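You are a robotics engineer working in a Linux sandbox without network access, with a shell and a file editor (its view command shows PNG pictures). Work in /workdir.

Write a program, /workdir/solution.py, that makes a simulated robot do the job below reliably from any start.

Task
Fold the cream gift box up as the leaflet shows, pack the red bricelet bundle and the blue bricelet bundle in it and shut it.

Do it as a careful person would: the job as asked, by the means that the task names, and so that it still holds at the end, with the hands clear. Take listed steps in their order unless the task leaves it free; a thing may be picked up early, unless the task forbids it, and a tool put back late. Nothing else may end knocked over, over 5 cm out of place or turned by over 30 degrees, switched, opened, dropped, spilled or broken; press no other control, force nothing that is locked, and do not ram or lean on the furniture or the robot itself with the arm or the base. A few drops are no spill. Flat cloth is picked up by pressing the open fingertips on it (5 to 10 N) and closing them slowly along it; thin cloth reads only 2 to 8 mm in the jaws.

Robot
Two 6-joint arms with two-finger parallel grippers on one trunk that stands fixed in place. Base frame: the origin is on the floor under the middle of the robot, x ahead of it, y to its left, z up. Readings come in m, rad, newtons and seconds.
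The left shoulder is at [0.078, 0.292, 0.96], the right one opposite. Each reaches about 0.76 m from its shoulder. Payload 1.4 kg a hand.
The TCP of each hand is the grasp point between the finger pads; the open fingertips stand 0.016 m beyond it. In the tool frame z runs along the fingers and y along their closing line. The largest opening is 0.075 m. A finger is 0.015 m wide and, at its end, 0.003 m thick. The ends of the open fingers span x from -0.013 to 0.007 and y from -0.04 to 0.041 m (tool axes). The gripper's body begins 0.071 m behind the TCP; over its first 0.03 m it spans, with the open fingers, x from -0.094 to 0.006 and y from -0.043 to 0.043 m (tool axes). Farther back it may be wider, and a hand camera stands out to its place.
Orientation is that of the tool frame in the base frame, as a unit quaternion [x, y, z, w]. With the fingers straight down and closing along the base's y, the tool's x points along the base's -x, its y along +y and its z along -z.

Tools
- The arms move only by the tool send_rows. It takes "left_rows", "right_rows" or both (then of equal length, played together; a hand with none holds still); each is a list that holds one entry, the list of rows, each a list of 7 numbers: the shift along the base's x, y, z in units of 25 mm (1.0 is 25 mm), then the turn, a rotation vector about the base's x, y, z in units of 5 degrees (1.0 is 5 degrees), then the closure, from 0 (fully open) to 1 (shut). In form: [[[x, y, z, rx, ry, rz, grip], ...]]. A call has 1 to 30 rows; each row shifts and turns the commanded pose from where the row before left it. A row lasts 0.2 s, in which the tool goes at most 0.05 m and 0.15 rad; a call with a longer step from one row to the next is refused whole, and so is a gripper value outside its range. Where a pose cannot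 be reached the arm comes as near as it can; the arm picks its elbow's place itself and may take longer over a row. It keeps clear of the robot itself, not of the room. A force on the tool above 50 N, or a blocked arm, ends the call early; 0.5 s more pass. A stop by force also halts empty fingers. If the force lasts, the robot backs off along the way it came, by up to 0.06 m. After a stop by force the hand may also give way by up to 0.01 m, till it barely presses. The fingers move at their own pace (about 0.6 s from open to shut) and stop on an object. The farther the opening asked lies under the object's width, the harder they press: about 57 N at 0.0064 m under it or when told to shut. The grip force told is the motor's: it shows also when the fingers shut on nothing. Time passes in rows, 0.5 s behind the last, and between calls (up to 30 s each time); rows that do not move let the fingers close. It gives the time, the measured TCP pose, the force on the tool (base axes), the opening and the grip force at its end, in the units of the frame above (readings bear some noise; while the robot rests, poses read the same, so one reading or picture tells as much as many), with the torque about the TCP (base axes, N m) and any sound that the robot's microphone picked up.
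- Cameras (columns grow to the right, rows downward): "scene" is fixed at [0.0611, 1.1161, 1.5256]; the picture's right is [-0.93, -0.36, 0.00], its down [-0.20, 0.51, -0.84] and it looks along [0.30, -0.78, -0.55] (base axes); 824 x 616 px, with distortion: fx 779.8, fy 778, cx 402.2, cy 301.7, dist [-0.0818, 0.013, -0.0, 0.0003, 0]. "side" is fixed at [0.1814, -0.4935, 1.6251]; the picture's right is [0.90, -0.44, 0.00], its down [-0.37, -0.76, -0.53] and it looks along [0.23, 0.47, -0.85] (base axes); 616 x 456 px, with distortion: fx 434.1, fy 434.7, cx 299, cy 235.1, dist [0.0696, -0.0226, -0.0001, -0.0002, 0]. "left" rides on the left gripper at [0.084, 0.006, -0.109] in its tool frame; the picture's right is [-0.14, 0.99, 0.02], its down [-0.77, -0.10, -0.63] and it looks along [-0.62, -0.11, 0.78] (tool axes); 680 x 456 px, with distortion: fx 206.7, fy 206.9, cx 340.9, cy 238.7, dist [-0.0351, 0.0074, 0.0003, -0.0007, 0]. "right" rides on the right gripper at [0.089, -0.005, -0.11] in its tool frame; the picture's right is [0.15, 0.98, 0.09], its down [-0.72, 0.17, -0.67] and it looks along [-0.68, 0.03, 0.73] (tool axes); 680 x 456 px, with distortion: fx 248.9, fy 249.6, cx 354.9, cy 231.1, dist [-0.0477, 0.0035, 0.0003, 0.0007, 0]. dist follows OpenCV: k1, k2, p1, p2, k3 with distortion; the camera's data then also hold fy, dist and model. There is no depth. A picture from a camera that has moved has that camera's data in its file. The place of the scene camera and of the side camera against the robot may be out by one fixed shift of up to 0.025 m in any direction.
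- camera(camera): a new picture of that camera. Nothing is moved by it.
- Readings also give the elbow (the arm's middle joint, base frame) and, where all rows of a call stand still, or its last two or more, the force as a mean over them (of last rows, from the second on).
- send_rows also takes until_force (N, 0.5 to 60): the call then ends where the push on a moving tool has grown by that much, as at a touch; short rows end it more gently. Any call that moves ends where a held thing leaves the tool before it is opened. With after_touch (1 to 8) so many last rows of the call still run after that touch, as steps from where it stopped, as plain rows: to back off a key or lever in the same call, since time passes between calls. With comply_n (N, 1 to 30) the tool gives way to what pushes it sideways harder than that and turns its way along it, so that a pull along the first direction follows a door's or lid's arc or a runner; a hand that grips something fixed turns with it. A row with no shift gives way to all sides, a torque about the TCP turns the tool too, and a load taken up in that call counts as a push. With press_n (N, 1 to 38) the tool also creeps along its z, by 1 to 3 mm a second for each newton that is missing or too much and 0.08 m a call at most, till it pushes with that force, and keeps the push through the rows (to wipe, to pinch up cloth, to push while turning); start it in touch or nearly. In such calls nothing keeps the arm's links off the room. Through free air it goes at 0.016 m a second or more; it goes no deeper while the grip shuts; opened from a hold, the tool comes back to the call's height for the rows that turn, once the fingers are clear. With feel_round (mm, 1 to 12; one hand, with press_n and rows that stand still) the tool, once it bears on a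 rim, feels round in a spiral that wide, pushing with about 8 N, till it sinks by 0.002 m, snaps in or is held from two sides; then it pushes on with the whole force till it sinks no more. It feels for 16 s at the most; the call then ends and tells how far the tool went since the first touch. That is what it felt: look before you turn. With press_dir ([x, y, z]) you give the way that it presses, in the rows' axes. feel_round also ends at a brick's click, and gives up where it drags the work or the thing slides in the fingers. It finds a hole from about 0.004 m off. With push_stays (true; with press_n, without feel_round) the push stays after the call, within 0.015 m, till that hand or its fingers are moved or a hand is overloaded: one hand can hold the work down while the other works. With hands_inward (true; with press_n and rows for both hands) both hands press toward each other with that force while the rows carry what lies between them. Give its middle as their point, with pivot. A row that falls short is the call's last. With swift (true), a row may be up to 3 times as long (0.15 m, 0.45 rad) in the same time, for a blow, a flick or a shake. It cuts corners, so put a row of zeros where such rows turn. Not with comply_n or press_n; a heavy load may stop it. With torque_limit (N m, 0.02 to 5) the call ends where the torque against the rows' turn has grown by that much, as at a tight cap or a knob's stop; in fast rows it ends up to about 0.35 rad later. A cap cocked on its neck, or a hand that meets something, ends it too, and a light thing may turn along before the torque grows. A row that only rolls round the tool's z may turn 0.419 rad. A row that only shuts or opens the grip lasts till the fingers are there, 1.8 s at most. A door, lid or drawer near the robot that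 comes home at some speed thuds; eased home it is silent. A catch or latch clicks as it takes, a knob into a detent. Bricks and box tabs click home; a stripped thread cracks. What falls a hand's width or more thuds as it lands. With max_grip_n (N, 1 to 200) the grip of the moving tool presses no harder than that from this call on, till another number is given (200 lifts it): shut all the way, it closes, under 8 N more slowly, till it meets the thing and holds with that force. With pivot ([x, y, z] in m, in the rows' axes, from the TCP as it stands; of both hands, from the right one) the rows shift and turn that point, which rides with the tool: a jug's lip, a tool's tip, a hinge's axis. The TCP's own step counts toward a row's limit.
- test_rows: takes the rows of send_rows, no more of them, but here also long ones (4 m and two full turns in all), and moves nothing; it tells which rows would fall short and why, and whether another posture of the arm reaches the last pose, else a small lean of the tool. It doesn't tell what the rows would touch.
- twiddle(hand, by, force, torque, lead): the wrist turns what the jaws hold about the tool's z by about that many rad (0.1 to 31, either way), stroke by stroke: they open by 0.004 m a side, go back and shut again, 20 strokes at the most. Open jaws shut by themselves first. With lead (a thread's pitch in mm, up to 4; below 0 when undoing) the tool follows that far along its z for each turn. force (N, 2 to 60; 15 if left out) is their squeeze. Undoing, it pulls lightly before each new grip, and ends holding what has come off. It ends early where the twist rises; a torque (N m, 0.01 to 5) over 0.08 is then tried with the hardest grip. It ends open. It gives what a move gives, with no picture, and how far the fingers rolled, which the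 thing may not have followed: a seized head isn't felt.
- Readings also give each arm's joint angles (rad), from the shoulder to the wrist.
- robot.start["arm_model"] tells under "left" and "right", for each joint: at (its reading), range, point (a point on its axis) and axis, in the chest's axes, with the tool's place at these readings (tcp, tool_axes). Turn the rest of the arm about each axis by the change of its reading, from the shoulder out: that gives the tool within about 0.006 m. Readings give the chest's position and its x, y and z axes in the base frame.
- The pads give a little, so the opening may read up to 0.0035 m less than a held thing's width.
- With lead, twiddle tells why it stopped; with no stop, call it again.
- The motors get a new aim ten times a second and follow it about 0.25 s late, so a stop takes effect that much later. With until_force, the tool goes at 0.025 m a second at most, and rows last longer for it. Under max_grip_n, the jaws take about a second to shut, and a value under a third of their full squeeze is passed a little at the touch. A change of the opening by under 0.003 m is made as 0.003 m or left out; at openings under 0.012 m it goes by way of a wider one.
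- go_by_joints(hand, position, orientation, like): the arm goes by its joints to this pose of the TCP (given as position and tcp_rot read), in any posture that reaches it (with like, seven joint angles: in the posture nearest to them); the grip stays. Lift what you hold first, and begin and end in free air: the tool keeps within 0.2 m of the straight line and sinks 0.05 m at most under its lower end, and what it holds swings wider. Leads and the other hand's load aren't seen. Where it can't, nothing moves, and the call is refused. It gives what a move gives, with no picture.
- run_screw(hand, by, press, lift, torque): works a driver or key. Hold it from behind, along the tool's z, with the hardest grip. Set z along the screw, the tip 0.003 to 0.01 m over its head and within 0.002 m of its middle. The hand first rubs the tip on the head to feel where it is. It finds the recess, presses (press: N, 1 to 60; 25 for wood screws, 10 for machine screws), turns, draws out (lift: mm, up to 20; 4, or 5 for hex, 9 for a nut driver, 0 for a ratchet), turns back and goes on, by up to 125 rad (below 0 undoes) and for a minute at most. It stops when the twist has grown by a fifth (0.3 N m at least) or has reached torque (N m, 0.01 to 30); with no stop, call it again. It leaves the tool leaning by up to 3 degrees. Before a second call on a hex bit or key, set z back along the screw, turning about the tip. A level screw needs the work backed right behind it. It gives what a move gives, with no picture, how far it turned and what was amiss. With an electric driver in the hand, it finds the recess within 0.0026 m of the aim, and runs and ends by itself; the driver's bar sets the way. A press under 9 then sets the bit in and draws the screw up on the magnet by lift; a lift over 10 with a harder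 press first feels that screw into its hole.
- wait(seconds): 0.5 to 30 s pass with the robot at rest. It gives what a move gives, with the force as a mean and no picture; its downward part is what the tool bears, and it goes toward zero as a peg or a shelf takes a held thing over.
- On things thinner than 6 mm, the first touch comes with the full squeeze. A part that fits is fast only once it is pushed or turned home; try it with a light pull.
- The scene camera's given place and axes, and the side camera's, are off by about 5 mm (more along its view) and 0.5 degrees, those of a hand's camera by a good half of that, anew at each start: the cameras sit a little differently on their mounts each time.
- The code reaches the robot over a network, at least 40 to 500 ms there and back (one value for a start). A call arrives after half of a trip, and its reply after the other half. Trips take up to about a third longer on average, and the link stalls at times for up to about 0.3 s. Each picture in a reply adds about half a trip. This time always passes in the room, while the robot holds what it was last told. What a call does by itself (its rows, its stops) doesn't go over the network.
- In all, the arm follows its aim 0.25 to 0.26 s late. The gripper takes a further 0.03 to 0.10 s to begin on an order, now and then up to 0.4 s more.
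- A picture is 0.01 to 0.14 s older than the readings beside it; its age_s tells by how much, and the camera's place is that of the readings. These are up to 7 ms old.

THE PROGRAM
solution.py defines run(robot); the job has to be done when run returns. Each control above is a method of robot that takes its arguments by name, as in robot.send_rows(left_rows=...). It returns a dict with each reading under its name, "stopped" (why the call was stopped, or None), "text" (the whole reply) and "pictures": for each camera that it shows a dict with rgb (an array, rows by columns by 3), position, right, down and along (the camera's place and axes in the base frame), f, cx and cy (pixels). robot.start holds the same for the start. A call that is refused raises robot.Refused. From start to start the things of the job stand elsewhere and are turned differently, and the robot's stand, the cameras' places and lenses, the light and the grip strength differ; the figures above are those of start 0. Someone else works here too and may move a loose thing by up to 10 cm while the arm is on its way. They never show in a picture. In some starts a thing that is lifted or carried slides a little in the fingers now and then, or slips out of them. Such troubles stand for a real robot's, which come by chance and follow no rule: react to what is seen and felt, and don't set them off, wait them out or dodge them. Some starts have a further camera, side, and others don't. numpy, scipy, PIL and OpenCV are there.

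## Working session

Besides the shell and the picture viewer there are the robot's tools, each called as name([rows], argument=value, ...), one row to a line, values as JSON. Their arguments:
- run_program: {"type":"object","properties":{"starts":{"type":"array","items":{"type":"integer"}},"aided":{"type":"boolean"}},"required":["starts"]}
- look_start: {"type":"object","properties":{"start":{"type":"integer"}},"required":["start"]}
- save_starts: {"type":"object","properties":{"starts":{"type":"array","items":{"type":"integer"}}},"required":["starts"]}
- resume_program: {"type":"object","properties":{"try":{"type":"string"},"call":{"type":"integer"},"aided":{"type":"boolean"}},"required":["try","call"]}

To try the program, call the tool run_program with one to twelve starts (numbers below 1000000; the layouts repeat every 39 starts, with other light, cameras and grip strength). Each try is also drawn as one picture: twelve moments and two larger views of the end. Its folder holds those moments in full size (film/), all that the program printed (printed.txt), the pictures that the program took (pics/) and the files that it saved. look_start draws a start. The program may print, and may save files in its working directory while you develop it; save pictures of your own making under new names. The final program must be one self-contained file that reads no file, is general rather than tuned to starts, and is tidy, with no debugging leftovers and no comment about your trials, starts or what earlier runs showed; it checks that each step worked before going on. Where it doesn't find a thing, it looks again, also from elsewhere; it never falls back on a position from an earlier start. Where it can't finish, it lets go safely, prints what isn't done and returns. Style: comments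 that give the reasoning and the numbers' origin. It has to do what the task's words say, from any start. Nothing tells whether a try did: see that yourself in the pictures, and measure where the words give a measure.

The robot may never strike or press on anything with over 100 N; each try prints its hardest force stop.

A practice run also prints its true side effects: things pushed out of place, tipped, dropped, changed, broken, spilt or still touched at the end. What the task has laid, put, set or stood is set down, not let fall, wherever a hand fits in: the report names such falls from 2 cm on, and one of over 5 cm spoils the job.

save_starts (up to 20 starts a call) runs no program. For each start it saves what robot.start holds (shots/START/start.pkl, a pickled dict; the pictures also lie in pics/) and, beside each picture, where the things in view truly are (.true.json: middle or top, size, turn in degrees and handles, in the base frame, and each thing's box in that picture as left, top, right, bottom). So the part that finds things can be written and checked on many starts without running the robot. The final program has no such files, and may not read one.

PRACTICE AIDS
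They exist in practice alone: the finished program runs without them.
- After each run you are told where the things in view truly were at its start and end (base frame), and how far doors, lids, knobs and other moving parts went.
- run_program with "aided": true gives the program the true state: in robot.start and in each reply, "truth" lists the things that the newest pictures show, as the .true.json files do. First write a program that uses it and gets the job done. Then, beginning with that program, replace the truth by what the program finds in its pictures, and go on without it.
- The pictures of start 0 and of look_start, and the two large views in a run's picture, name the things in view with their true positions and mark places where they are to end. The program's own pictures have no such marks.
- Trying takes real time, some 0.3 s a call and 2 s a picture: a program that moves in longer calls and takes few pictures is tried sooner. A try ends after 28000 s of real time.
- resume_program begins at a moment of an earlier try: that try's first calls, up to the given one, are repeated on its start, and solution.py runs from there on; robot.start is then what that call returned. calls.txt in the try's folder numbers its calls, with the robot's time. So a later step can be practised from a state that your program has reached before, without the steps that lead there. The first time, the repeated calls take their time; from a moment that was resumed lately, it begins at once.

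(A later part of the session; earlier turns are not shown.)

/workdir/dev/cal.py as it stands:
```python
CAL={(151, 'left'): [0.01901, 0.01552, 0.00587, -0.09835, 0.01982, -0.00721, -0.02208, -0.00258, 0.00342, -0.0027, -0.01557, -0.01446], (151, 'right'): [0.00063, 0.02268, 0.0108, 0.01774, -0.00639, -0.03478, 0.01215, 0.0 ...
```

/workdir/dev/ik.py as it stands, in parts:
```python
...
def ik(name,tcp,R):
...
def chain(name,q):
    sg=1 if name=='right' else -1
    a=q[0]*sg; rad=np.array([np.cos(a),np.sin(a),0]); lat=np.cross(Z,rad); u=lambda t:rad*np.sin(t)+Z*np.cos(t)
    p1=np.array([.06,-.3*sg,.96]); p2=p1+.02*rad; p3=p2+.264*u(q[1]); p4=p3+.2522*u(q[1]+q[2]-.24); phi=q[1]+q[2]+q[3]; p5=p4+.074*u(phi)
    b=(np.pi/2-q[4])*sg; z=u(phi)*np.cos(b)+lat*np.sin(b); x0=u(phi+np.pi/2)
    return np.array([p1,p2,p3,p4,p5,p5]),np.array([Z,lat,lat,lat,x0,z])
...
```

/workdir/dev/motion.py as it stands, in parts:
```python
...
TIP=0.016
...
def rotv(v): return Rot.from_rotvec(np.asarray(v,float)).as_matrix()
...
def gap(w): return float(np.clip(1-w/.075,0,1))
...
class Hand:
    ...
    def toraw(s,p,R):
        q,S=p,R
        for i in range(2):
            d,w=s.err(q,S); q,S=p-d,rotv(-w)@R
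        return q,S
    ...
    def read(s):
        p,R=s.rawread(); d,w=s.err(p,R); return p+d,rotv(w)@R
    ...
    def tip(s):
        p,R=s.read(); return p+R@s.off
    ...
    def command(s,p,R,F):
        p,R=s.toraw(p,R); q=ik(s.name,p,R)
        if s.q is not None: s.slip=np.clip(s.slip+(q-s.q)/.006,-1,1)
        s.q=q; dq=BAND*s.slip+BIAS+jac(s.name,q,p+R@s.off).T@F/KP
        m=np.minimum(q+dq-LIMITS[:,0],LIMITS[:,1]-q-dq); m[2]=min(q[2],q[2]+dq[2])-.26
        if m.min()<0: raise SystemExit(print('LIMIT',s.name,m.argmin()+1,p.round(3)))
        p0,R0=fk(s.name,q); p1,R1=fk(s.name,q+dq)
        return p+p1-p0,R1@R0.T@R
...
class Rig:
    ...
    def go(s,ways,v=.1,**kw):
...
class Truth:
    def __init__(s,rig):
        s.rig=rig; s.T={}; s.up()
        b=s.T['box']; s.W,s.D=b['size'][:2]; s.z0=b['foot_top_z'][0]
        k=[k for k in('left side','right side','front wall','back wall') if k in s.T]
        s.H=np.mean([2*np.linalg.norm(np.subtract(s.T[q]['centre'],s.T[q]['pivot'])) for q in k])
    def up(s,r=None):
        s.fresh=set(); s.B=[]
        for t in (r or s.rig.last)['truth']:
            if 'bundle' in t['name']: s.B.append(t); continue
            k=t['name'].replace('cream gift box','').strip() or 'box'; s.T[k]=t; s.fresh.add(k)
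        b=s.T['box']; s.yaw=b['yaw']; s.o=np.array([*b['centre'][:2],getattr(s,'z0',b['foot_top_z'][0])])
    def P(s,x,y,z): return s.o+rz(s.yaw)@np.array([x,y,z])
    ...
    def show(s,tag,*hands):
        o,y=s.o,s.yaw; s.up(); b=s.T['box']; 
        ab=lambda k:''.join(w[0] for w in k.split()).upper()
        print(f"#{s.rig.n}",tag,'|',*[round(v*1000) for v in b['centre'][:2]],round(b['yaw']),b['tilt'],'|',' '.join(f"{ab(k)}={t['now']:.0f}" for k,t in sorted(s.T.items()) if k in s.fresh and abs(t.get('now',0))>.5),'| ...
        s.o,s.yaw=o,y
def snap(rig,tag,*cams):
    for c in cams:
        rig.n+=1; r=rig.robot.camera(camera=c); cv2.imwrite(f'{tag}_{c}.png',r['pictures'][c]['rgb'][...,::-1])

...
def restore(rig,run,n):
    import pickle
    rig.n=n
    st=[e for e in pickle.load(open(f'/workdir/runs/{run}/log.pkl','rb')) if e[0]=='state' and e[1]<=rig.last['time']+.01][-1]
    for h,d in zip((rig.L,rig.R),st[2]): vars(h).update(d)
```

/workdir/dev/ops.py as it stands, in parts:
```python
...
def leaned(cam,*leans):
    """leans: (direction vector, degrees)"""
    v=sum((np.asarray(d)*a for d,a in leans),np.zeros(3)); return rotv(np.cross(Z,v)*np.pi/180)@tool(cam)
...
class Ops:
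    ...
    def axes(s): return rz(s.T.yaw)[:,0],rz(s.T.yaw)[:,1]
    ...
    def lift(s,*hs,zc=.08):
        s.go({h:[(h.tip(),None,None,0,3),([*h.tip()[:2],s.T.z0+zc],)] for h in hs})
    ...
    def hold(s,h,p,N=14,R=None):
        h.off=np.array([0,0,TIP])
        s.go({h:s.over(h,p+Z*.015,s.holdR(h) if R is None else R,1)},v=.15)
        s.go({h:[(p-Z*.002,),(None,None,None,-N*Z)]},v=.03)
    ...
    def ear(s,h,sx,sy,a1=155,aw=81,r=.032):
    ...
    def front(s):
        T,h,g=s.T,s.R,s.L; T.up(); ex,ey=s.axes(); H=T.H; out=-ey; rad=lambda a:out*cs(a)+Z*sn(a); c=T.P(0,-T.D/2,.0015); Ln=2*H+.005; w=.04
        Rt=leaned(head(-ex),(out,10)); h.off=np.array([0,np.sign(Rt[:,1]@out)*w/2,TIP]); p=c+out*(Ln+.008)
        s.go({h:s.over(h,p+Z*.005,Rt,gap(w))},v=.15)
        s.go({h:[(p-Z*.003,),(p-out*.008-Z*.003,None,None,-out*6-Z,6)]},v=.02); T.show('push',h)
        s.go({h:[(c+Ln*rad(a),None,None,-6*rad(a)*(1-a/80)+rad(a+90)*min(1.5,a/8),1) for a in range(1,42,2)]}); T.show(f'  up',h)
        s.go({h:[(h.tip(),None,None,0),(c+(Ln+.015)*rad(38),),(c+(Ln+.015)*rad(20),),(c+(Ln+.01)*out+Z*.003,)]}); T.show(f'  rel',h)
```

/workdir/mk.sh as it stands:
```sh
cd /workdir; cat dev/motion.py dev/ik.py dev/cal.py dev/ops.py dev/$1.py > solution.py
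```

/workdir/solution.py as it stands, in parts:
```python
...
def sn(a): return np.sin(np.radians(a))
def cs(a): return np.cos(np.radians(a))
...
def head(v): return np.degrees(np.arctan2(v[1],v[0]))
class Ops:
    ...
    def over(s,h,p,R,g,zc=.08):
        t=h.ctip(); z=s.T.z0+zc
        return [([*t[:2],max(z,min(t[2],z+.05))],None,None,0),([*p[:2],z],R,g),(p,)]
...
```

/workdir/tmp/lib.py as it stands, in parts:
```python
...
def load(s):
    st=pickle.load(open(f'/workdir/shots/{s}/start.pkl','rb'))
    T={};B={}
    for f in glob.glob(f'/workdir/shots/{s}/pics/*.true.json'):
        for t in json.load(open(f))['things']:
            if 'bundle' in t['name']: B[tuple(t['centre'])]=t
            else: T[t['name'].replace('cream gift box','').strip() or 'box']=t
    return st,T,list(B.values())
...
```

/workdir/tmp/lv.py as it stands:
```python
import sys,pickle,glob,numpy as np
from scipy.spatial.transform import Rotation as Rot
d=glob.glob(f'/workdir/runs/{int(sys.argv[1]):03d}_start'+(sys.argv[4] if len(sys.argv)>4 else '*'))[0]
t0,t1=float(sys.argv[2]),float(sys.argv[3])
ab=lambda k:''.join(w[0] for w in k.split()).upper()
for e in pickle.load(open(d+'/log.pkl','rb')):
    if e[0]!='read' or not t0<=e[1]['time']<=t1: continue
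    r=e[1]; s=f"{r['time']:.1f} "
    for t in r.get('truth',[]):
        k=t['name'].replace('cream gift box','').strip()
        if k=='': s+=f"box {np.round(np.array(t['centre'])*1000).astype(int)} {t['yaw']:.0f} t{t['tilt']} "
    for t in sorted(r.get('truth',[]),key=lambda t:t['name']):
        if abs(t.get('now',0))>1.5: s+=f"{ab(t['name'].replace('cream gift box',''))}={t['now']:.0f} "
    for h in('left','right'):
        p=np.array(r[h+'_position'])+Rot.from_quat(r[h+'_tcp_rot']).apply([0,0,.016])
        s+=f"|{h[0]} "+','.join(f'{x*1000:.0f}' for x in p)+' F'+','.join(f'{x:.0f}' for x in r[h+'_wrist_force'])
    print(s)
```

resume_program(try="029_start9", call=27, aided=true)

```text
start 9: the program ran to its end; ended at 150 s after 18 calls; force stops 0; side effects: gift box inner is still touched; picture: runs/032_start9/film.png
truly, at the start (base frame, m): cream gift box middle [0.405, -0.016, 0.738], turned 6.0 degrees; bricelet bundle middle [0.553, -0.382, 0.749], turned -113.0 degrees; cream gift box inside top [0.405, -0.015, 0.739], turned 6.0 degrees; bricelet bundle middle [0.401, 0.48, 0.749], turned -152.0 degrees; cream gift box lid middle [0.384, 0.196, 0.738], turned to 0.0 degrees (shut 90.0, open 0.0); cream gift box left lid wing middle [0.293, 0.191, 0.738], turned to 0.0 degrees (shut 90.0, open 0.0); cream gift box back wall middle [0.394, 0.093, 0.738], turned to -0.0 degrees (shut 90.0, open 0.0); cream gift box left back ear middle [0.294, 0.082, 0.738], turned to 0.0 degrees (shut 90.0, open 0.0); cream gift box lid flap middle [0.375, 0.296, 0.738], turned to 0.0 degrees (shut 90.0, open 0.0); cream gift box right lid wing middle [0.475, 0.209, 0.738], turned to 0.0 degrees (shut 90.0, open 0.0); cream gift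 box right back ear middle [0.495, 0.102, 0.738], turned to 0.0 degrees (shut 90.0, open 0.0); cream gift box left side middle [0.304, -0.026, 0.738], turned to -0.0 degrees (shut 90.0, open 0.0); cream gift box right side middle [0.506, -0.007, 0.738], turned to -0.0 degrees (shut 90.0, open 0.0); cream gift box front wall middle [0.416, -0.125, 0.738], turned to -0.0 degrees (shut 90.0, open 0.0); cream gift box left front ear middle [0.315, -0.134, 0.738], turned to -0.0 degrees (shut 90.0, open 0.0); cream gift box inner wall middle [0.421, -0.182, 0.738], turned to -0.0 degrees (shut 90.0, open 0.0)
truly, at the end (base frame, m): cream gift box middle [0.398, -0.093, 0.738], turned -1.0 degrees; bricelet bundle middle [0.553, -0.382, 0.749], turned -113.0 degrees; cream gift box inside top [0.398, -0.091, 0.74], turned -1.0 degrees; bricelet bundle middle [0.401, 0.48, 0.749], turned -152.0 degrees; cream gift box inner wall middle [0.396, -0.26, 0.738], turned to 0.0 degrees (shut 90.0, open 0.0); cream gift box wall top middle [0.396, -0.231, 0.738], turned to -0.0 degrees (shut 90.0, open 0.0); cream gift box front wall middle [0.396, -0.202, 0.738], turned to 0.2 degrees (shut 90.0, open 0.0); cream gift box right front ear middle [0.454, -0.18, 0.77], turned to 77.4 degrees (shut 90.0, open 0.0); cream gift box left front ear middle [0.339, -0.177, 0.77], turned to 80.6 degrees (shut 90.0, open 0.0); cream gift box lid middle [0.4, 0.121, 0.738], turned to 0.8 degrees (shut 90.0, open 0.0); cream gift box left lid wing middle [0.309, 0.125, 0.738], turned to 0.0 degrees (shut 90.0, open 0.0); cream gift box right lid wing middle [0.491, 0.123, 0.738], turned to 0.0 degrees (shut 90.0, open 0.0); cream gift box back wall middle [0.399, 0.017, 0.738], turned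 to -1.1 degrees (shut 90.0, open 0.0); cream gift box lid flap middle [0.401, 0.221, 0.738], turned to 0.0 degrees (shut 90.0, open 0.0); cream gift box left back ear middle [0.342, -0.007, 0.771], turned to 80.6 degrees (shut 90.0, open 0.0); cream gift box right back ear middle [0.482, 0.015, 0.763], turned to -1.1 degrees (shut 90.0, open 0.0)
truly, parts that move: cream gift box lid turns from 90 (shut) to 0 (open) degrees: 0 at the start, 0 to 1.9 on the way, 0.8 at the end; cream gift box left lid wing turns from 90 (shut) to 0 (open) degrees: 0 at the start, 0 to 0 on the way, 0 at the end; cream gift box back wall turns from 90 (shut) to 0 (open) degrees: -0 at the start, -2.3 to 0.1 on the way, -1.1 at the end; cream gift box left back ear turns from 90 (shut) to 0 (open) degrees: 0 at the start, -0.9 to 155.1 on the way, 80.6 at the end; cream gift box lid flap turns from 90 (shut) to 0 (open) degrees: 0 at the start, 0 to 0 on the way, 0 at the end; cream gift box right lid wing turns from 90 (shut) to 0 (open) degrees: 0 at the start, 0 to 0 on the way, 0 at the end; cream gift box right back ear turns from 90 (shut) to 0 (open) degrees: 0 at the start, -1.1 to 0 on the way, -1.1 at the end; cream gift box left side turns from 90 (shut) to 0 (open) degrees: -0 at the start, -0 to 82.1 on the way, 73.4 at the end
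#32 ear 1 -1 | 401 -92 1 0 | LBE=-1 RBE=-1 RS=81 | r 80,-116,25 F-1,0,1 w2/59
#33   twist | 398 -93 -1 0 | LBE=-1 RBE=-1 RFE=147 RS=80 | r 62,-49,29 F5,2,-1 w2/59
#34   rel | 398 -93 -1 0 | BW=-1 LBE=-1 L=1 RBE=-1 RFE=77 RS=74 |
#36 ear -1 -1 | 397 -93 -1 0 | BW=-1 LBE=-1 LS=81 L=1 RBE=-1 | r -80,-114,25 F1,-1,3 w2/59
#37   twist | 397 -93 -1 0 | BW=-2 LBE=-1 LFE=155 LS=81 L=2 RBE=-1 RFE=77 | r -65,-49,28 F3,3,-2 w2/59
#38   rel | 397 -93 -1 0 | BW=-1 LBE=-1 LFE=81 LS=74 L=1 RBE=-1 RFE=77 |
#40 ear -1 1 | 398 -93 -1 0 | BW=-1 LFE=81 LS=82 RBE=-1 RFE=77 RS=74 | r -81,110,27 F0,-1,2 w2/59
#41   twist | 398 -93 -1 0 | BW=-2 LBE=155 LFE=81 LS=82 L=2 RBE=-1 RFE=77 RS=74 | r -69,55,30 F4,4,-1 w2/60
#42   rel | 398 -93 -1 0 | BW=-1 LBE=81 LFE=81 LS=73 L=1 RBE=-1 RFE=77 RS=74 |
LIMIT left 4 [0.449 0.072 0.842]
```

```bash
cd /workdir && python3 - <<'E'
s=open('dev/motion.py').read()
s=s.replace("""        p,R=s.toraw(p,R); q=ik(s.name,p,R)
""","""        p,R=s.toraw(p,R); q=ik(s.name,p,R)
        for i in range(40):
            e=max(q[3]-1.49,.5-q[2])
            if e<=.002: break
            S=rotv(-chain(s.name,q)[1][1]*min(e*.4,.03))@R; p,R=p+(R-S)@s.off,S; q=ik(s.name,p,R)
""")
open('dev/motion.py','w').write(s)
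E
cat > dev/e11.py <<'E'
def main(robot):
    o=Ops(robot); L,R,T=o.L,o.R,o.T; W,D,H=T.W,T.D,T.H; restore(o.rig,'032_start9',42); ex,ey=o.axes()
    o.lift(L); o.hold(R,T.P(0,-.15,0),10,leaned(180,(-ey,22)))
    o.ear(L,1,1); o.lift(R); o.hold(L,T.P(0,0.02,0),14,leaned(90,(ey,22))); o.front(); snap(o.rig,'a','left','right','scene')
E
sh mk.sh e11
```

```text
(no output)
```

resume_program(try="032_start9", call=42, aided=true)

```text
start 9: the program ran to its end; ended at 192 s after 17 calls; force stops 0; side effects: gift box is still touched; picture: runs/033_start9/film.png
truly, at the start (base frame, m): cream gift box middle [0.405, -0.016, 0.738], turned 6.0 degrees; bricelet bundle middle [0.553, -0.382, 0.749], turned -113.0 degrees; cream gift box inside top [0.405, -0.015, 0.739], turned 6.0 degrees; bricelet bundle middle [0.401, 0.48, 0.749], turned -152.0 degrees; cream gift box lid middle [0.384, 0.196, 0.738], turned to 0.0 degrees (shut 90.0, open 0.0); cream gift box left lid wing middle [0.293, 0.191, 0.738], turned to 0.0 degrees (shut 90.0, open 0.0); cream gift box back wall middle [0.394, 0.093, 0.738], turned to -0.0 degrees (shut 90.0, open 0.0); cream gift box left back ear middle [0.294, 0.082, 0.738], turned to 0.0 degrees (shut 90.0, open 0.0); cream gift box lid flap middle [0.375, 0.296, 0.738], turned to 0.0 degrees (shut 90.0, open 0.0); cream gift box right lid wing middle [0.475, 0.209, 0.738], turned to 0.0 degrees (shut 90.0, open 0.0); cream gift box right back ear middle [0.495, 0.102, 0.738], turned to 0.0 degrees (shut 90.0, open 0.0); cream gift box left side middle [0.304, -0.026, 0.738], turned to -0.0 degrees (shut 90.0, open 0.0); cream gift box right side middle [0.506, -0.007, 0.738], turned to -0.0 degrees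 (shut 90.0, open 0.0); cream gift box front wall middle [0.416, -0.125, 0.738], turned to -0.0 degrees (shut 90.0, open 0.0); cream gift box left front ear middle [0.315, -0.134, 0.738], turned to -0.0 degrees (shut 90.0, open 0.0); cream gift box inner wall middle [0.421, -0.182, 0.738], turned to -0.0 degrees (shut 90.0, open 0.0)
truly, at the end (base frame, m): cream gift box middle [0.396, -0.091, 0.738], turned 3.0 degrees; bricelet bundle middle [0.553, -0.382, 0.749], turned -113.0 degrees; cream gift box inside top [0.396, -0.089, 0.739], turned 3.0 degrees; bricelet bundle middle [0.401, 0.48, 0.749], turned -152.0 degrees; cream gift box inner wall middle [0.404, -0.257, 0.738], turned to 0.2 degrees (shut 90.0, open 0.0); cream gift box wall top middle [0.403, -0.229, 0.738], turned to -0.0 degrees (shut 90.0, open 0.0); cream gift box front wall middle [0.401, -0.2, 0.738], turned to 0.0 degrees (shut 90.0, open 0.0); cream gift box left back ear middle [0.336, -0.008, 0.77], turned to 80.3 degrees (shut 90.0, open 0.0); cream gift box back wall middle [0.391, 0.019, 0.738], turned to 0.1 degrees (shut 90.0, open 0.0); cream gift box right back ear middle [0.451, 0.0, 0.771], turned to 73.9 degrees (shut 90.0, open 0.0); cream gift box right side middle [0.481, -0.087, 0.762], turned to 69.6 degrees (shut 90.0, open 0.0); cream gift box left side middle [0.313, -0.095, 0.762], turned to 73.4 degrees (shut 90.0, open 0.0); cream gift box left front ear middle [0.343, -0.178, 0.77], turned to 80.4 degrees (shut 90.0, open 0.0); cream gift box right front ear middle [0.46, -0.174, 0.771], turned to 77.3 degrees (shut 90.0, open 0.0); cream gift box lid middle [0.386, 0.123, 0.738], turned to -0.1 degrees (shut 90.0, open 0.0); cream gift box right lid wing middle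 [0.477, 0.131, 0.738], turned to 0.0 degrees (shut 90.0, open 0.0)
truly, parts that move: cream gift box lid turns from 90 (shut) to 0 (open) degrees: 0 at the start, -0.1 to 1.9 on the way, -0.1 at the end; cream gift box left lid wing turns from 90 (shut) to 0 (open) degrees: 0 at the start, 0 to 0 on the way, 0 at the end; cream gift box back wall turns from 90 (shut) to 0 (open) degrees: -0 at the start, -2.3 to 4.8 on the way, 0.1 at the end; cream gift box left back ear turns from 90 (shut) to 0 (open) degrees: 0 at the start, -0.9 to 155.1 on the way, 80.3 at the end; cream gift box lid flap turns from 90 (shut) to 0 (open) degrees: 0 at the start, 0 to 0 on the way, 0 at the end; cream gift box right lid wing turns from 90 (shut) to 0 (open) degrees: 0 at the start, 0 to 0 on the way, 0 at the end; cream gift box right back ear turns from 90 (shut) to 0 (open) degrees: 0 at the start, -1.1 to 139.1 on the way, 73.9 at the end; cream gift box left side turns from 90 (shut) to 0 (open) degrees: -0 at the start, -0 to 82.1 on the way, 73.4 at the end
#47 ear 1 1 | 404 -91 -3 0 | FW=-2 IW=1 LBE=80 LFE=80 LS=73 RBE=1 RFE=77 RS=91 WT=1 | l 66,113,27 F5,-3,1 w2/15
#48   twist | 393 -92 4 5 | BW=5 FW=-20 IW=8 LBE=80 LFE=80 LS=73 RBE=139 RFE=77 RS=82 WT=6 | l 53,62,32 F-13,9,3 w2/59
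#49   rel | 396 -91 3 1 | BW=1 FW=-4 IW=2 LBE=80 LFE=80 LS=73 RBE=74 RFE=77 RS=70 WT=2 |
#54 push | 396 -91 3 0 | IW=1 LBE=80 LFE=80 LS=73 RBE=74 RFE=77 RS=70 WT=1 | r -2,-185,-3 F1,-6,2 w40/2
#55   up | 396 -91 3 0 | LBE=80 LFE=80 LS=73 RBE=74 RFE=77 RS=70 | r 2,-151,75 F2,0,-3 w40/0
#56   rel | 396 -91 3 0 | LBE=80 LFE=80 LS=73 RBE=74 RFE=77 RS=70 | r -1,-205,5 F1,1,3 w40/0
```

```bash
cd /workdir && cat tmp/lg2.py; python3 tmp/lg2.py 033_start9 left 0 8; python3 tmp/lv.py 33 140 170; cat dev/e4.py | head -30; cat runs/014_start9/printed.txt | head -20
```

```text
import pickle,sys,numpy as np
exec(open('/workdir/dev/motion.py').read()); exec(open('/workdir/dev/ik.py').read())
L=pickle.load(open(sys.argv[1]+'/log.pkl','rb')); h=sys.argv[2]; q=None; n=0; i=lambda v:np.round(np.asarray(v)).astype(int).tolist(); moved=False
for e in L:
    if e[0]=='cmd' and e[1]==h: q=e[2]; moved=True
    if e[0]=='read':
        n+=1; r=e[1]
        if q is not None and int(sys.argv[3])<=n<=int(sys.argv[4]):
            p=np.array(r[h+'_position']); qr=ik(h,p,Rot.from_quat(r[h+'_tcp_rot']).as_matrix())
            qc=qr-jac(h,qr,p).T@np.r_[r[h+'_wrist_force'],r[h+'_wrist_torque']]/KP+BIAS
            a,A=fk(h,q); b,B=fk(h,qc)
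            print(n,'*' if moved else ' ','lead',i((a-p)*1000),'hidden',i((b-a)*1000),i(logr(B@A.T)*1000),'F',i(r[h+'_wrist_force']))
        moved=False
144.4 box [398 -93 738] -1 t0 LBE=81 LFE=81 LS=73 RFE=77 RS=74 |l 402,115,822 F0,-0,-3|r 341,-2,822 F-0,-0,-2
147.4 box [398 -93 738] -1 t0 LBE=81 LFE=81 RFE=77 |l 402,115,824 F1,0,-1|r 397,-248,755 F-2,0,2
149.6 box [398 -93 738] -1 t0 LBE=81 LFE=81 RFE=77 |l 402,115,824 F1,-2,-2|r 395,-248,736 F-4,1,12
153.7 box [398 -93 738] -1 t0 LBE=81 LFE=81 LS=73 RFE=77 RS=74 |l 489,25,816 F-10,7,-1|r 395,-248,736 F-2,-0,12
161.3 box [404 -91 739] -3 t0 FW=-2 LBE=80 LFE=80 LS=73 RFE=77 RS=91 |l 478,28,771 F5,-3,1|r 396,-247,736 F-2,0,11
166.8 box [393 -92 745] 4 t5 BW=5 FW=-20 IW=8 LBE=80 LFE=80 LS=73 RBE=139 RFE=77 RS=82 WT=6 |l 442,-16,776 F-14,8,3|r 401,-246,737 F-1,0,10
def main(robot):
    rig=Rig(robot); L,R=rig.L,rig.R; rng=np.random.default_rng(1)
    for n in range(45):
        w={}
        for h in (L,R):
            sg=1 if h is L else -1
            while 1:
                tip=np.array([rng.uniform(.3,.52),sg*rng.uniform(.2,.35),rng.uniform(.8,.85)])
                Rt=tool(180+70*np.sin(n*.8),rng.uniform(0,360),rng.uniform(0,25))
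                if margin(h.name,tip,Rt)[0]>.15: break
            w[h]=[(tip,Rt,1)]
        rig.go(w,v=.1 if n%2 else .04)
        if n%5==0: rig.go({h:[(None,)]*4 for h in (L,R)})
        if n%3==0:
            rig.go({h:[(h.ctip()+rng.normal(0,.004,3),)] for h in (L,R)})
0.151 0.168 0.05125427165470634
hold | box [0.405, -0.016, 0.738] 6.0 0 |  | l [0, -26, -3] F[-3, 4, 18]
lean 8 push 4 | box [0.405, -0.016, 0.738] 6.0 0 |  | r [-3, -186, -4] F[-4, -4, 1]
  up | box [0.405, -0.016, 0.738] 6.0 0 | FW=1 | r [-3, -186, -2] F[1, -3, -2]
  up | box [0.405, -0.016, 0.738] 6.0 0 | FW=4 IW=1 WT=2 | r [-3, -186, 6] F[-2, -3, -2]
  up | box [0.405, -0.016, 0.738] 6.0 0 | FW=8 IW=3 WT=4 | r [-2, -185, 17] F[-1, -2, -2]
  unload | box [0.405, -0.016, 0.738] 6.0 0 | IW=1 WT=1 | r [-1, -185, 18] F[0, -2, -2]
lean 8 push 8 | box [0.405, -0.017, 0.738] 6.0 0 | IW=1 WT=1 | r [-5, -184, -5] F[-6, -7, 3]
  up | box [0.405, -0.017, 0.738] 6.0 0 | IW=1 WT=1 | r [-4, -184, -4] F[-2, -8, 0]
  up | box [0.405, -0.017, 0.738] 6.0 0 | IW=1 WT=1 | r [-4, -184, -4] F[-2, -6, -1]
  up | box [0.405, -0.017, 0.738] 6.0 0 | IW=1 WT=1 | r [-4, -184, -4] F[-3, -7, 0]
lean 25 push 4 | box [0.405, -0.017, 0.738] 6.0 0 | IW=1 WT=1 | r [-3, -195, -6] F[1, -8, 16]
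  up | box [0.405, -0.017, 0.738] 6.0 0 | IW=1 WT=1 | r [-2, -195, -5] F[3, -7, 9]
  up | box [0.405, -0.017, 0.738] 6.0 0 | IW=1 WT=1 | r [-2, -196, -4] F[2, -8, 6]
  up | box [0.405, -0.016, 0.738] 6.0 0 |  | r [-3, -186, -3] F[3, -4, 0]
lean 25 push 8 | box [0.405, -0.016, 0.738] 6.0 0 |  | r [-7, -194, -6] F[-1, -12, 17]
  up | box [0.405, -0.017, 0.738] 6.0 0 |  | r [-7, -193, -5] F[0, -13, 11]
  up | box [0.405, -0.016, 0.738] 6.0 0 |  | r [-5, -184, -4] F[1, -9, 7]
  up | box [0.405, -0.016, 0.738] 6.0 0 |  | r [-5, -185, -3] F[4, -9, 0]
lean 45 push 8 | box [0.405, -0.016, 0.738] 6.0 0 |  | r [-5, -196, -4] F[-1, -15, 13]Traceback (most recent call last):
  File "/workdir/tmp/lg2.py", line 3, in <module>
    L=pickle.load(open(sys.argv[1]+'/log.pkl','rb')); h=sys.argv[2]; q=None; n=0; i=lambda v:np.round(np.asarray(v)).astype(int).tolist(); moved=False
                  ~~~~^^^^^^^^^^^^^^^^^^^^^^^^^^^^^
FileNotFoundError: [Errno 2] No such file or directory: '033_start9/log.pkl'
```

```bash
cd /workdir && python3 tmp/lg2.py runs/033_start9 left 0 8; python3 - <<'E'
import pickle
L=[e[1] for e in pickle.load(open('runs/033_start9/log.pkl','rb')) if e[0]=='read']
for r in L[3:5]: print([l for l in r['text'].split('\n') if 'right' not in l and 'truth' not in l][:14])
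E
```

```text
1 * lead [3, 2, 8] hidden [-7, -1, 0] [-2, 38, 6] F [0, 0, -3]
2   lead [3, 1, 6] hidden [-11, -1, -3] [1, 50, -1] F [1, 0, -1]
3   lead [3, 1, 6] hidden [-10, 4, -1] [15, 45, 1] F [1, -2, -2]
4 * lead [-1, 1, -6] hidden [70, -49, 41] [-215, -314, -47] F [-10, 7, -1]
5 * lead [5, -2, 8] hidden [-39, 25, -11] [108, 166, 23] F [5, -3, 1]
6 * lead [25, -12, -6] hidden [79, -41, 43] [-202, -322, 54] F [-14, 8, 3]
7 * lead [3, 1, 8] hidden [20, -12, 4] [-49, -85, 10] F [-4, 2, -2]
8   lead [3, 1, 8] hidden [19, -7, 2] [-28, -75, 12] F [-3, 1, -2]
['time: 153.7', 'left_position: [0.4892, 0.0264, 0.8318]', 'left_tcp_rot: [0.721, 0.692, -0.032, 0.036]', 'left_wrist_force: [-10.4, 6.9, -0.8]', 'left_wrist_torque: [-0.02, -0.06, 0.07]', 'left_gripper_width: 0.04', 'left_finger_force: 0.1', 'left_joint angles: [0.614, 1.203, 0.0, 0.529, 1.351, 1.496, -0.995]', 'left_elbow: [0.2769, 0.1461, 1.0551]', "left joints allow a turn about the tool's z of: [1.047, -0.175]", 'chest position: [-0.0001, 0.0, 0.9599]', 'chest axes: [[1.0, 0.0, 0.0001], [0.0, 1.0, -0.0001], [-0.0001, 0.0001, 1.0]]']
['time: 161.3', 'left_position: [0.4789, 0.0288, 0.7872]', 'left_tcp_rot: [0.723, 0.69, -0.037, 0.008]', 'left_wrist_force: [5.2, -3.1, 0.7]', 'left_mean force: [4.51, -2.7, -0.13]', 'left_wrist_torque: [0.0, 0.11, -0.05]', 'left_gripper_width: 0.0025', 'left_finger_force: 15.1', 'left_joint angles: [0.623, 1.241, 0.0, 0.634, 1.264, 1.496, -0.995]', 'left_elbow: [0.2792, 0.1428, 1.0459]', "left joints allow a turn about the tool's z of: [1.047, -0.175]", 'chest position: [-0.0001, 0.0, 0.9599]', 'chest axes: [[1.0, 0.0, 0.0001], [0.0, 1.0, -0.0001], [-0.0001, 0.0001, 1.0]]']
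```

View /workdir/runs/033_start9/film.png

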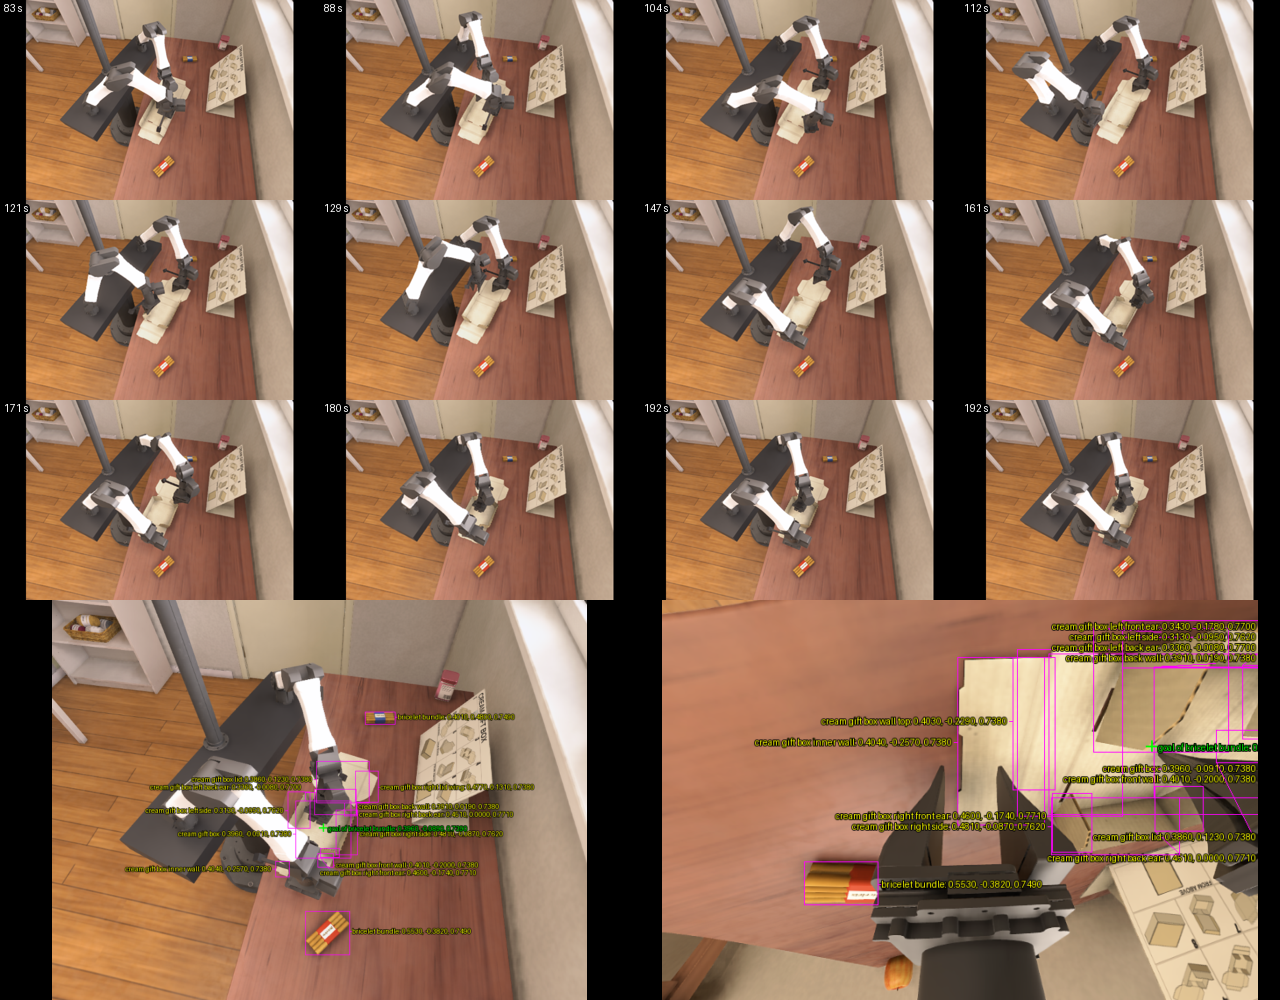

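```bash
cd /workdir && cat > dev/e11.py <<'E'
def main(robot):
    s=o=Ops(robot); L,R,T=o.L,o.R,o.T; W,D,H=T.W,T.D,T.H; restore(o.rig,'033_start9',52); ex,ey=o.axes()
    h,g=R,L; out=-ey; rad=lambda a:out*cs(a)+Z*sn(a); c=T.P(0,-T.D/2,.0015); Ln=2*H+.005; w=.04
    for P,sl in((6,0),(10,0)):
        Rt=leaned(head(-ex),(out,10),(-ex,sl)); h.off=np.array([0,np.sign(Rt[:,1]@out)*w/2,TIP]); p=c+out*(Ln+.008)
        s.go({h:s.over(h,p+Z*.005,Rt,gap(w))},v=.15)
        s.go({h:[(p-Z*.003,),(p-out*.008-Z*.003,None,None,-out*P-Z,6)]},v=.02); T.show('push',h)
        for a0 in (1,7,13,19):
            s.go({h:[(c+Ln*rad(a),None,None,-P*rad(a)*(1-a/80)+rad(a+90)*min(1.5,a/8),1) for a in range(a0,a0+6,2)]}); T.show(f'  up',h)
        s.go({h:[(h.tip(),None,None,0),(c+(Ln+.015)*rad(20),)]}); T.show(f'  rel',h)
E
sed -i 's/if k in s.fresh and abs(t.get(.now.,0))>.5/if k in s.fresh and abs(t.get("now",0)-s.seen.get(k,0))>1.5/; s/        s.o,s.yaw=o,y$/        s.o,s.yaw=o,y; s.seen.update({k:t.get("now",0) for k,t in s.T.items() if abs(t.get("now",0)-s.seen.get(k,0))>1.5})/; s/s.rig=rig; s.T={}; s.up()/s.rig=rig; s.T={}; s.seen={}; s.up()/' dev/motion.py; grep -n seen dev/motion.py | cut -c1-80; python3 --version; sh mk.sh e11; python3 -c "import ast;ast.parse(open('solution.py').read())"
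```

```text
91:        s.rig=rig; s.T={}; s.seen={}; s.up()
107:        print(f"#{s.rig.n}",tag,'|',*[round(v*1000) for v in b['centre'][:2]
108:        s.o,s.yaw=o,y; s.seen.update({k:t.get("now",0) for k,t in s.T.items(
Python 3.13.15
```

resume_program(try="033_start9", call=52, aided=true)

```text
start 9: the program ran to its end; ended at 202 s after 14 calls; force stops 0; side effects: gift box is still touched; picture: runs/034_start9/film.png
truly, at the start (base frame, m): cream gift box middle [0.405, -0.016, 0.738], turned 6.0 degrees; bricelet bundle middle [0.553, -0.382, 0.749], turned -113.0 degrees; cream gift box inside top [0.405, -0.015, 0.739], turned 6.0 degrees; bricelet bundle middle [0.401, 0.48, 0.749], turned -152.0 degrees; cream gift box lid middle [0.384, 0.196, 0.738], turned to 0.0 degrees (shut 90.0, open 0.0); cream gift box left lid wing middle [0.293, 0.191, 0.738], turned to 0.0 degrees (shut 90.0, open 0.0); cream gift box back wall middle [0.394, 0.093, 0.738], turned to -0.0 degrees (shut 90.0, open 0.0); cream gift box left back ear middle [0.294, 0.082, 0.738], turned to 0.0 degrees (shut 90.0, open 0.0); cream gift box lid flap middle [0.375, 0.296, 0.738], turned to 0.0 degrees (shut 90.0, open 0.0); cream gift box right lid wing middle [0.475, 0.209, 0.738], turned to 0.0 degrees (shut 90.0, open 0.0); cream gift box right back ear middle [0.495, 0.102, 0.738], turned to 0.0 degrees (shut 90.0, open 0.0); cream gift box left side middle [0.304, -0.026, 0.738], turned to -0.0 degrees (shut 90.0, open 0.0); cream gift box right side middle [0.506, -0.007, 0.738], turned to -0.0 degrees (shut 90.0, open 0.0); cream gift box front wall middle [0.416, -0.125, 0.738], turned to -0.0 degrees (shut 90.0, open 0.0); cream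 gift box left front ear middle [0.315, -0.134, 0.738], turned to -0.0 degrees (shut 90.0, open 0.0); cream gift box inner wall middle [0.421, -0.182, 0.738], turned to -0.0 degrees (shut 90.0, open 0.0)
truly, at the end (base frame, m): cream gift box middle [0.396, -0.091, 0.738], turned 3.0 degrees; bricelet bundle middle [0.553, -0.382, 0.749], turned -113.0 degrees; cream gift box inside top [0.396, -0.089, 0.739], turned 3.0 degrees; bricelet bundle middle [0.401, 0.48, 0.749], turned -152.0 degrees; cream gift box inner wall middle [0.404, -0.257, 0.738], turned to 0.5 degrees (shut 90.0, open 0.0); cream gift box wall top middle [0.403, -0.229, 0.738], turned to 0.3 degrees (shut 90.0, open 0.0); cream gift box left back ear middle [0.336, -0.008, 0.77], turned to 80.3 degrees (shut 90.0, open 0.0); cream gift box back wall middle [0.391, 0.019, 0.738], turned to 0.1 degrees (shut 90.0, open 0.0); cream gift box right back ear middle [0.451, 0.0, 0.771], turned to 73.9 degrees (shut 90.0, open 0.0); cream gift box right side middle [0.481, -0.087, 0.762], turned to 69.6 degrees (shut 90.0, open 0.0); cream gift box left side middle [0.313, -0.094, 0.762], turned to 73.4 degrees (shut 90.0, open 0.0); cream gift box front wall middle [0.401, -0.2, 0.738], turned to 0.2 degrees (shut 90.0, open 0.0); cream gift box right front ear middle [0.46, -0.174, 0.771], turned to 77.3 degrees (shut 90.0, open 0.0); cream gift box left front ear middle [0.343, -0.178, 0.77], turned to 80.4 degrees (shut 90.0, open 0.0); cream gift box lid middle [0.386, 0.123, 0.738], turned to -0.1 degrees (shut 90.0, open 0.0); cream gift box right lid wing middle [0.477, 0.131, 0.738], turned to 0.0 degrees (shut 90.0, open 0.0)
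truly, parts that move: cream gift box lid turns from 90 (shut) to 0 (open) degrees: 0 at the start, -0.1 to 0.9 on the way, -0.1 at the end; cream gift box left lid wing turns from 90 (shut) to 0 (open) degrees: 0 at the start, 0 to 0 on the way, 0 at the end; cream gift box back wall turns from 90 (shut) to 0 (open) degrees: -0 at the start, -1.2 to 4.8 on the way, 0.1 at the end; cream gift box left back ear turns from 90 (shut) to 0 (open) degrees: 0 at the start, 0 to 80.6 on the way, 80.3 at the end; cream gift box lid flap turns from 90 (shut) to 0 (open) degrees: 0 at the start, 0 to 0 on the way, 0 at the end; cream gift box right lid wing turns from 90 (shut) to 0 (open) degrees: 0 at the start, 0 to 0 on the way, 0 at the end; cream gift box right back ear turns from 90 (shut) to 0 (open) degrees: 0 at the start, -1.1 to 139.1 on the way, 73.9 at the end; cream gift box left side turns from 90 (shut) to 0 (open) degrees: -0 at the start, -0 to 73.4 on the way, 73.4 at the end
#54 push | 396 -91 3 0 | LBE=80 LFE=80 LS=73 RBE=74 RFE=77 RS=70 | r -3,-185,-2 F0,-6,1 w40/2
#55   up | 396 -91 3 0 | FW=2 IW=4 WT=5 | r -3,-185,10 F-1,-5,-3 w40/1
#56   up | 396 -91 3 0 | FW=10 | r -2,-183,23 F-2,-4,-3 w40/1
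#57   up | 396 -91 3 0 | FW=14 IW=6 WT=7 | r -1,-179,34 F1,-3,-2 w40/1
#58   up | 396 -91 3 0 | FW=0 IW=0 WT=0 | r 0,-164,46 F1,-1,-3 w40/0
#59   rel | 396 -91 3 0 |  | r 3,-201,47 F-4,0,1 w40/0
#61 push | 396 -91 3 0 |  | r -4,-184,-3 F0,-9,4 w41/4
#62   up | 396 -91 3 0 | FW=4 IW=4 WT=4 | r -3,-183,13 F3,-8,-1 w41/3
#63   up | 396 -91 3 0 | FW=0 IW=0 WT=0 | r 0,-150,28 F3,0,-3 w40/0
#64   up | 396 -91 3 0 |  | r -3,-149,35 F-2,0,-3 w40/0
#65   up | 396 -91 3 0 |  | r -1,-148,45 F0,0,-3 w40/0
#66   rel | 396 -91 3 0 |  | r 2,-201,44 F-2,0,0 w40/0
```

```bash
cd /workdir && cat > dev/e11.py <<'E'
def main(robot):
    s=o=Ops(robot); L,R,T=o.L,o.R,o.T; W,D,H=T.W,T.D,T.H; restore(o.rig,'033_start9',52); ex,ey=o.axes()
    h,g=R,L; out=-ey; rad=lambda a:out*cs(a)+Z*sn(a); c=T.P(0,-T.D/2,.0015); Ln=2*H+.005; w=.04
    def rel():
        T.up(); a=np.cumsum([T.T[k]['now'] for k in('front wall','wall top','inner wall')]); e=c+H*rad(a[0])+.0068*rad(a[1])+(H-.002)*rad(a[2]); d=h.tip()-e
        return f"{(e[2]-c[2])*1000:.0f}:{d@out*1000:.1f},{d[2]*1000:.1f}"
    for P,ln,sl in((6,10,0),(10,10,0),(6,10,24),(10,10,24),(6,0,24),(10,-2,24),(8,25,0),(8,10,-15)):
        Rt=rotv(np.cross(Z,out)*np.radians(ln))@leaned(head(-ex),(-ex,sl)); h.off=np.array([0,np.sign(Rt[:,1]@out)*w/2,TIP]); p=c+out*(Ln+.008)
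        s.go({h:s.over(h,p+Z*.005,Rt,gap(w),.03)},v=.15)
        s.go({h:[(p-Z*.003,),(p-out*.008-Z*.003,None,None,-out*P-Z,6)]},v=.02); m=[rel()]
        for aa in ((1,3),(5,7),(9,),(9,)*5,(9,)*10):
            s.go({h:[(c+Ln*rad(a),None,None,-P*rad(a)+rad(a+90)*min(1.5,a/8),1) for a in aa]}); m.append(rel())
        print(P,ln,sl,*m)
        s.go({h:[(h.tip(),None,None,0),(c+(Ln+.015)*rad(12),)]})
E
sh mk.sh e11
```

```text
(no output)
```

resume_program(try="033_start9", call=52, aided=true)

```text
start 9: the program ran to its end; ended at 284 s after 64 calls; force stops 0; side effects: gift box is still touched; picture: runs/035_start9/film.png
truly, at the start (base frame, m): cream gift box middle [0.405, -0.016, 0.738], turned 6.0 degrees; bricelet bundle middle [0.553, -0.382, 0.749], turned -113.0 degrees; cream gift box inside top [0.405, -0.015, 0.739], turned 6.0 degrees; bricelet bundle middle [0.401, 0.48, 0.749], turned -152.0 degrees; cream gift box lid middle [0.384, 0.196, 0.738], turned to 0.0 degrees (shut 90.0, open 0.0); cream gift box left lid wing middle [0.293, 0.191, 0.738], turned to 0.0 degrees (shut 90.0, open 0.0); cream gift box back wall middle [0.394, 0.093, 0.738], turned to -0.0 degrees (shut 90.0, open 0.0); cream gift box left back ear middle [0.294, 0.082, 0.738], turned to 0.0 degrees (shut 90.0, open 0.0); cream gift box lid flap middle [0.375, 0.296, 0.738], turned to 0.0 degrees (shut 90.0, open 0.0); cream gift box right lid wing middle [0.475, 0.209, 0.738], turned to 0.0 degrees (shut 90.0, open 0.0); cream gift box right back ear middle [0.495, 0.102, 0.738], turned to 0.0 degrees (shut 90.0, open 0.0); cream gift box left side middle [0.304, -0.026, 0.738], turned to -0.0 degrees (shut 90.0, open 0.0); cream gift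 box right side middle [0.506, -0.007, 0.738], turned to -0.0 degrees (shut 90.0, open 0.0); cream gift box front wall middle [0.416, -0.125, 0.738], turned to -0.0 degrees (shut 90.0, open 0.0); cream gift box left front ear middle [0.315, -0.134, 0.738], turned to -0.0 degrees (shut 90.0, open 0.0); cream gift box inner wall middle [0.421, -0.182, 0.738], turned to -0.0 degrees (shut 90.0, open 0.0)
truly, at the end (base frame, m): cream gift box middle [0.397, -0.089, 0.738], turned 3.0 degrees; bricelet bundle middle [0.553, -0.382, 0.749], turned -113.0 degrees; cream gift box inside top [0.397, -0.088, 0.739], turned 3.0 degrees; bricelet bundle middle [0.401, 0.48, 0.749], turned -152.0 degrees; cream gift box inner wall middle [0.404, -0.256, 0.739], turned to 0.9 degrees (shut 90.0, open 0.0); cream gift box wall top middle [0.403, -0.227, 0.738], turned to 0.7 degrees (shut 90.0, open 0.0); cream gift box left back ear middle [0.337, -0.006, 0.77], turned to 80.3 degrees (shut 90.0, open 0.0); cream gift box back wall middle [0.392, 0.02, 0.738], turned to 0.0 degrees (shut 90.0, open 0.0); cream gift box right side middle [0.481, -0.085, 0.762], turned to 69.6 degrees (shut 90.0, open 0.0); cream gift box right back ear middle [0.452, 0.002, 0.771], turned to 73.8 degrees (shut 90.0, open 0.0); cream gift box left side middle [0.314, -0.093, 0.762], turned to 73.4 degrees (shut 90.0, open 0.0); cream gift box front wall middle [0.402, -0.199, 0.738], turned to 0.1 degrees (shut 90.0, open 0.0); cream gift box right front ear middle [0.46, -0.173, 0.771], turned to 77.3 degrees (shut 90.0, open 0.0); cream gift box left front ear middle [0.343, -0.177, 0.77], turned to 80.4 degrees (shut 90.0, open 0.0); cream gift box lid middle [0.387, 0.124, 0.738], turned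 to -0.0 degrees (shut 90.0, open 0.0); cream gift box right lid wing middle [0.478, 0.132, 0.738], turned to 0.0 degrees (shut 90.0, open 0.0)
truly, parts that move: cream gift box lid turns from 90 (shut) to 0 (open) degrees: 0 at the start, -0.1 to 0 on the way, -0 at the end; cream gift box left lid wing turns from 90 (shut) to 0 (open) degrees: 0 at the start, 0 to 0 on the way, 0 at the end; cream gift box back wall turns from 90 (shut) to 0 (open) degrees: -0 at the start, -0 to 0.1 on the way, 0 at the end; cream gift box left back ear turns from 90 (shut) to 0 (open) degrees: 0 at the start, 0 to 80.3 on the way, 80.3 at the end; cream gift box lid flap turns from 90 (shut) to 0 (open) degrees: 0 at the start, 0 to 0 on the way, 0 at the end; cream gift box right lid wing turns from 90 (shut) to 0 (open) degrees: 0 at the start, 0 to 0 on the way, 0 at the end; cream gift box right back ear turns from 90 (shut) to 0 (open) degrees: 0 at the start, 0 to 73.9 on the way, 73.8 at the end; cream gift box left side turns from 90 (shut) to 0 (open) degrees: -0 at the start, -0 to 73.4 on the way, 73.4 at the end
6 10 0 2:-6.5,-6.6 11:-5.9,-5.9 20:-5.8,-6.0 25:-5.7,-6.2 25:-5.7,-6.2 25:-5.7,-6.2
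10 10 0 1:-8.1,-5.4 10:-7.6,-4.4 20:-7.4,-4.9 24:-7.3,-5.1 24:-7.3,-5.1 24:-7.3,-5.1
6 10 24 1:5.4,-2.8 7:-5.9,-1.2 14:-5.8,-0.9 18:-5.9,-0.9 18:-5.9,-0.9 18:-5.9,-0.9
10 10 24 1:-8.7,-2.9 6:-8.8,-2.0 15:-8.5,-1.9 19:-8.3,-1.9 19:-8.3,-2.0 19:-8.3,-2.1
6 0 24 -0:4.9,0.5 -0:-24.8,5.3 -0:-27.9,15.3 -0:-29.9,20.2 -0:-29.9,20.2 -0:-29.9,20.2
10 -2 24 -0:-14.9,0.8 -0:-45.6,5.0 -0:-48.7,15.0 -0:-48.7,18.9 -0:-48.7,18.8 -0:-48.7,18.8
8 25 0 -0:-35.2,3.5 -0:-37.4,13.8 -0:-37.2,21.9 -0:-38.1,25.8 -0:-38.0,25.8 -0:-38.0,25.8
8 10 -15 -0:-8.2,-3.1 4:-8.5,-2.0 15:-8.2,-2.4 19:-7.9,-2.4 19:-7.9,-2.4 19:-7.9,-2.4
```

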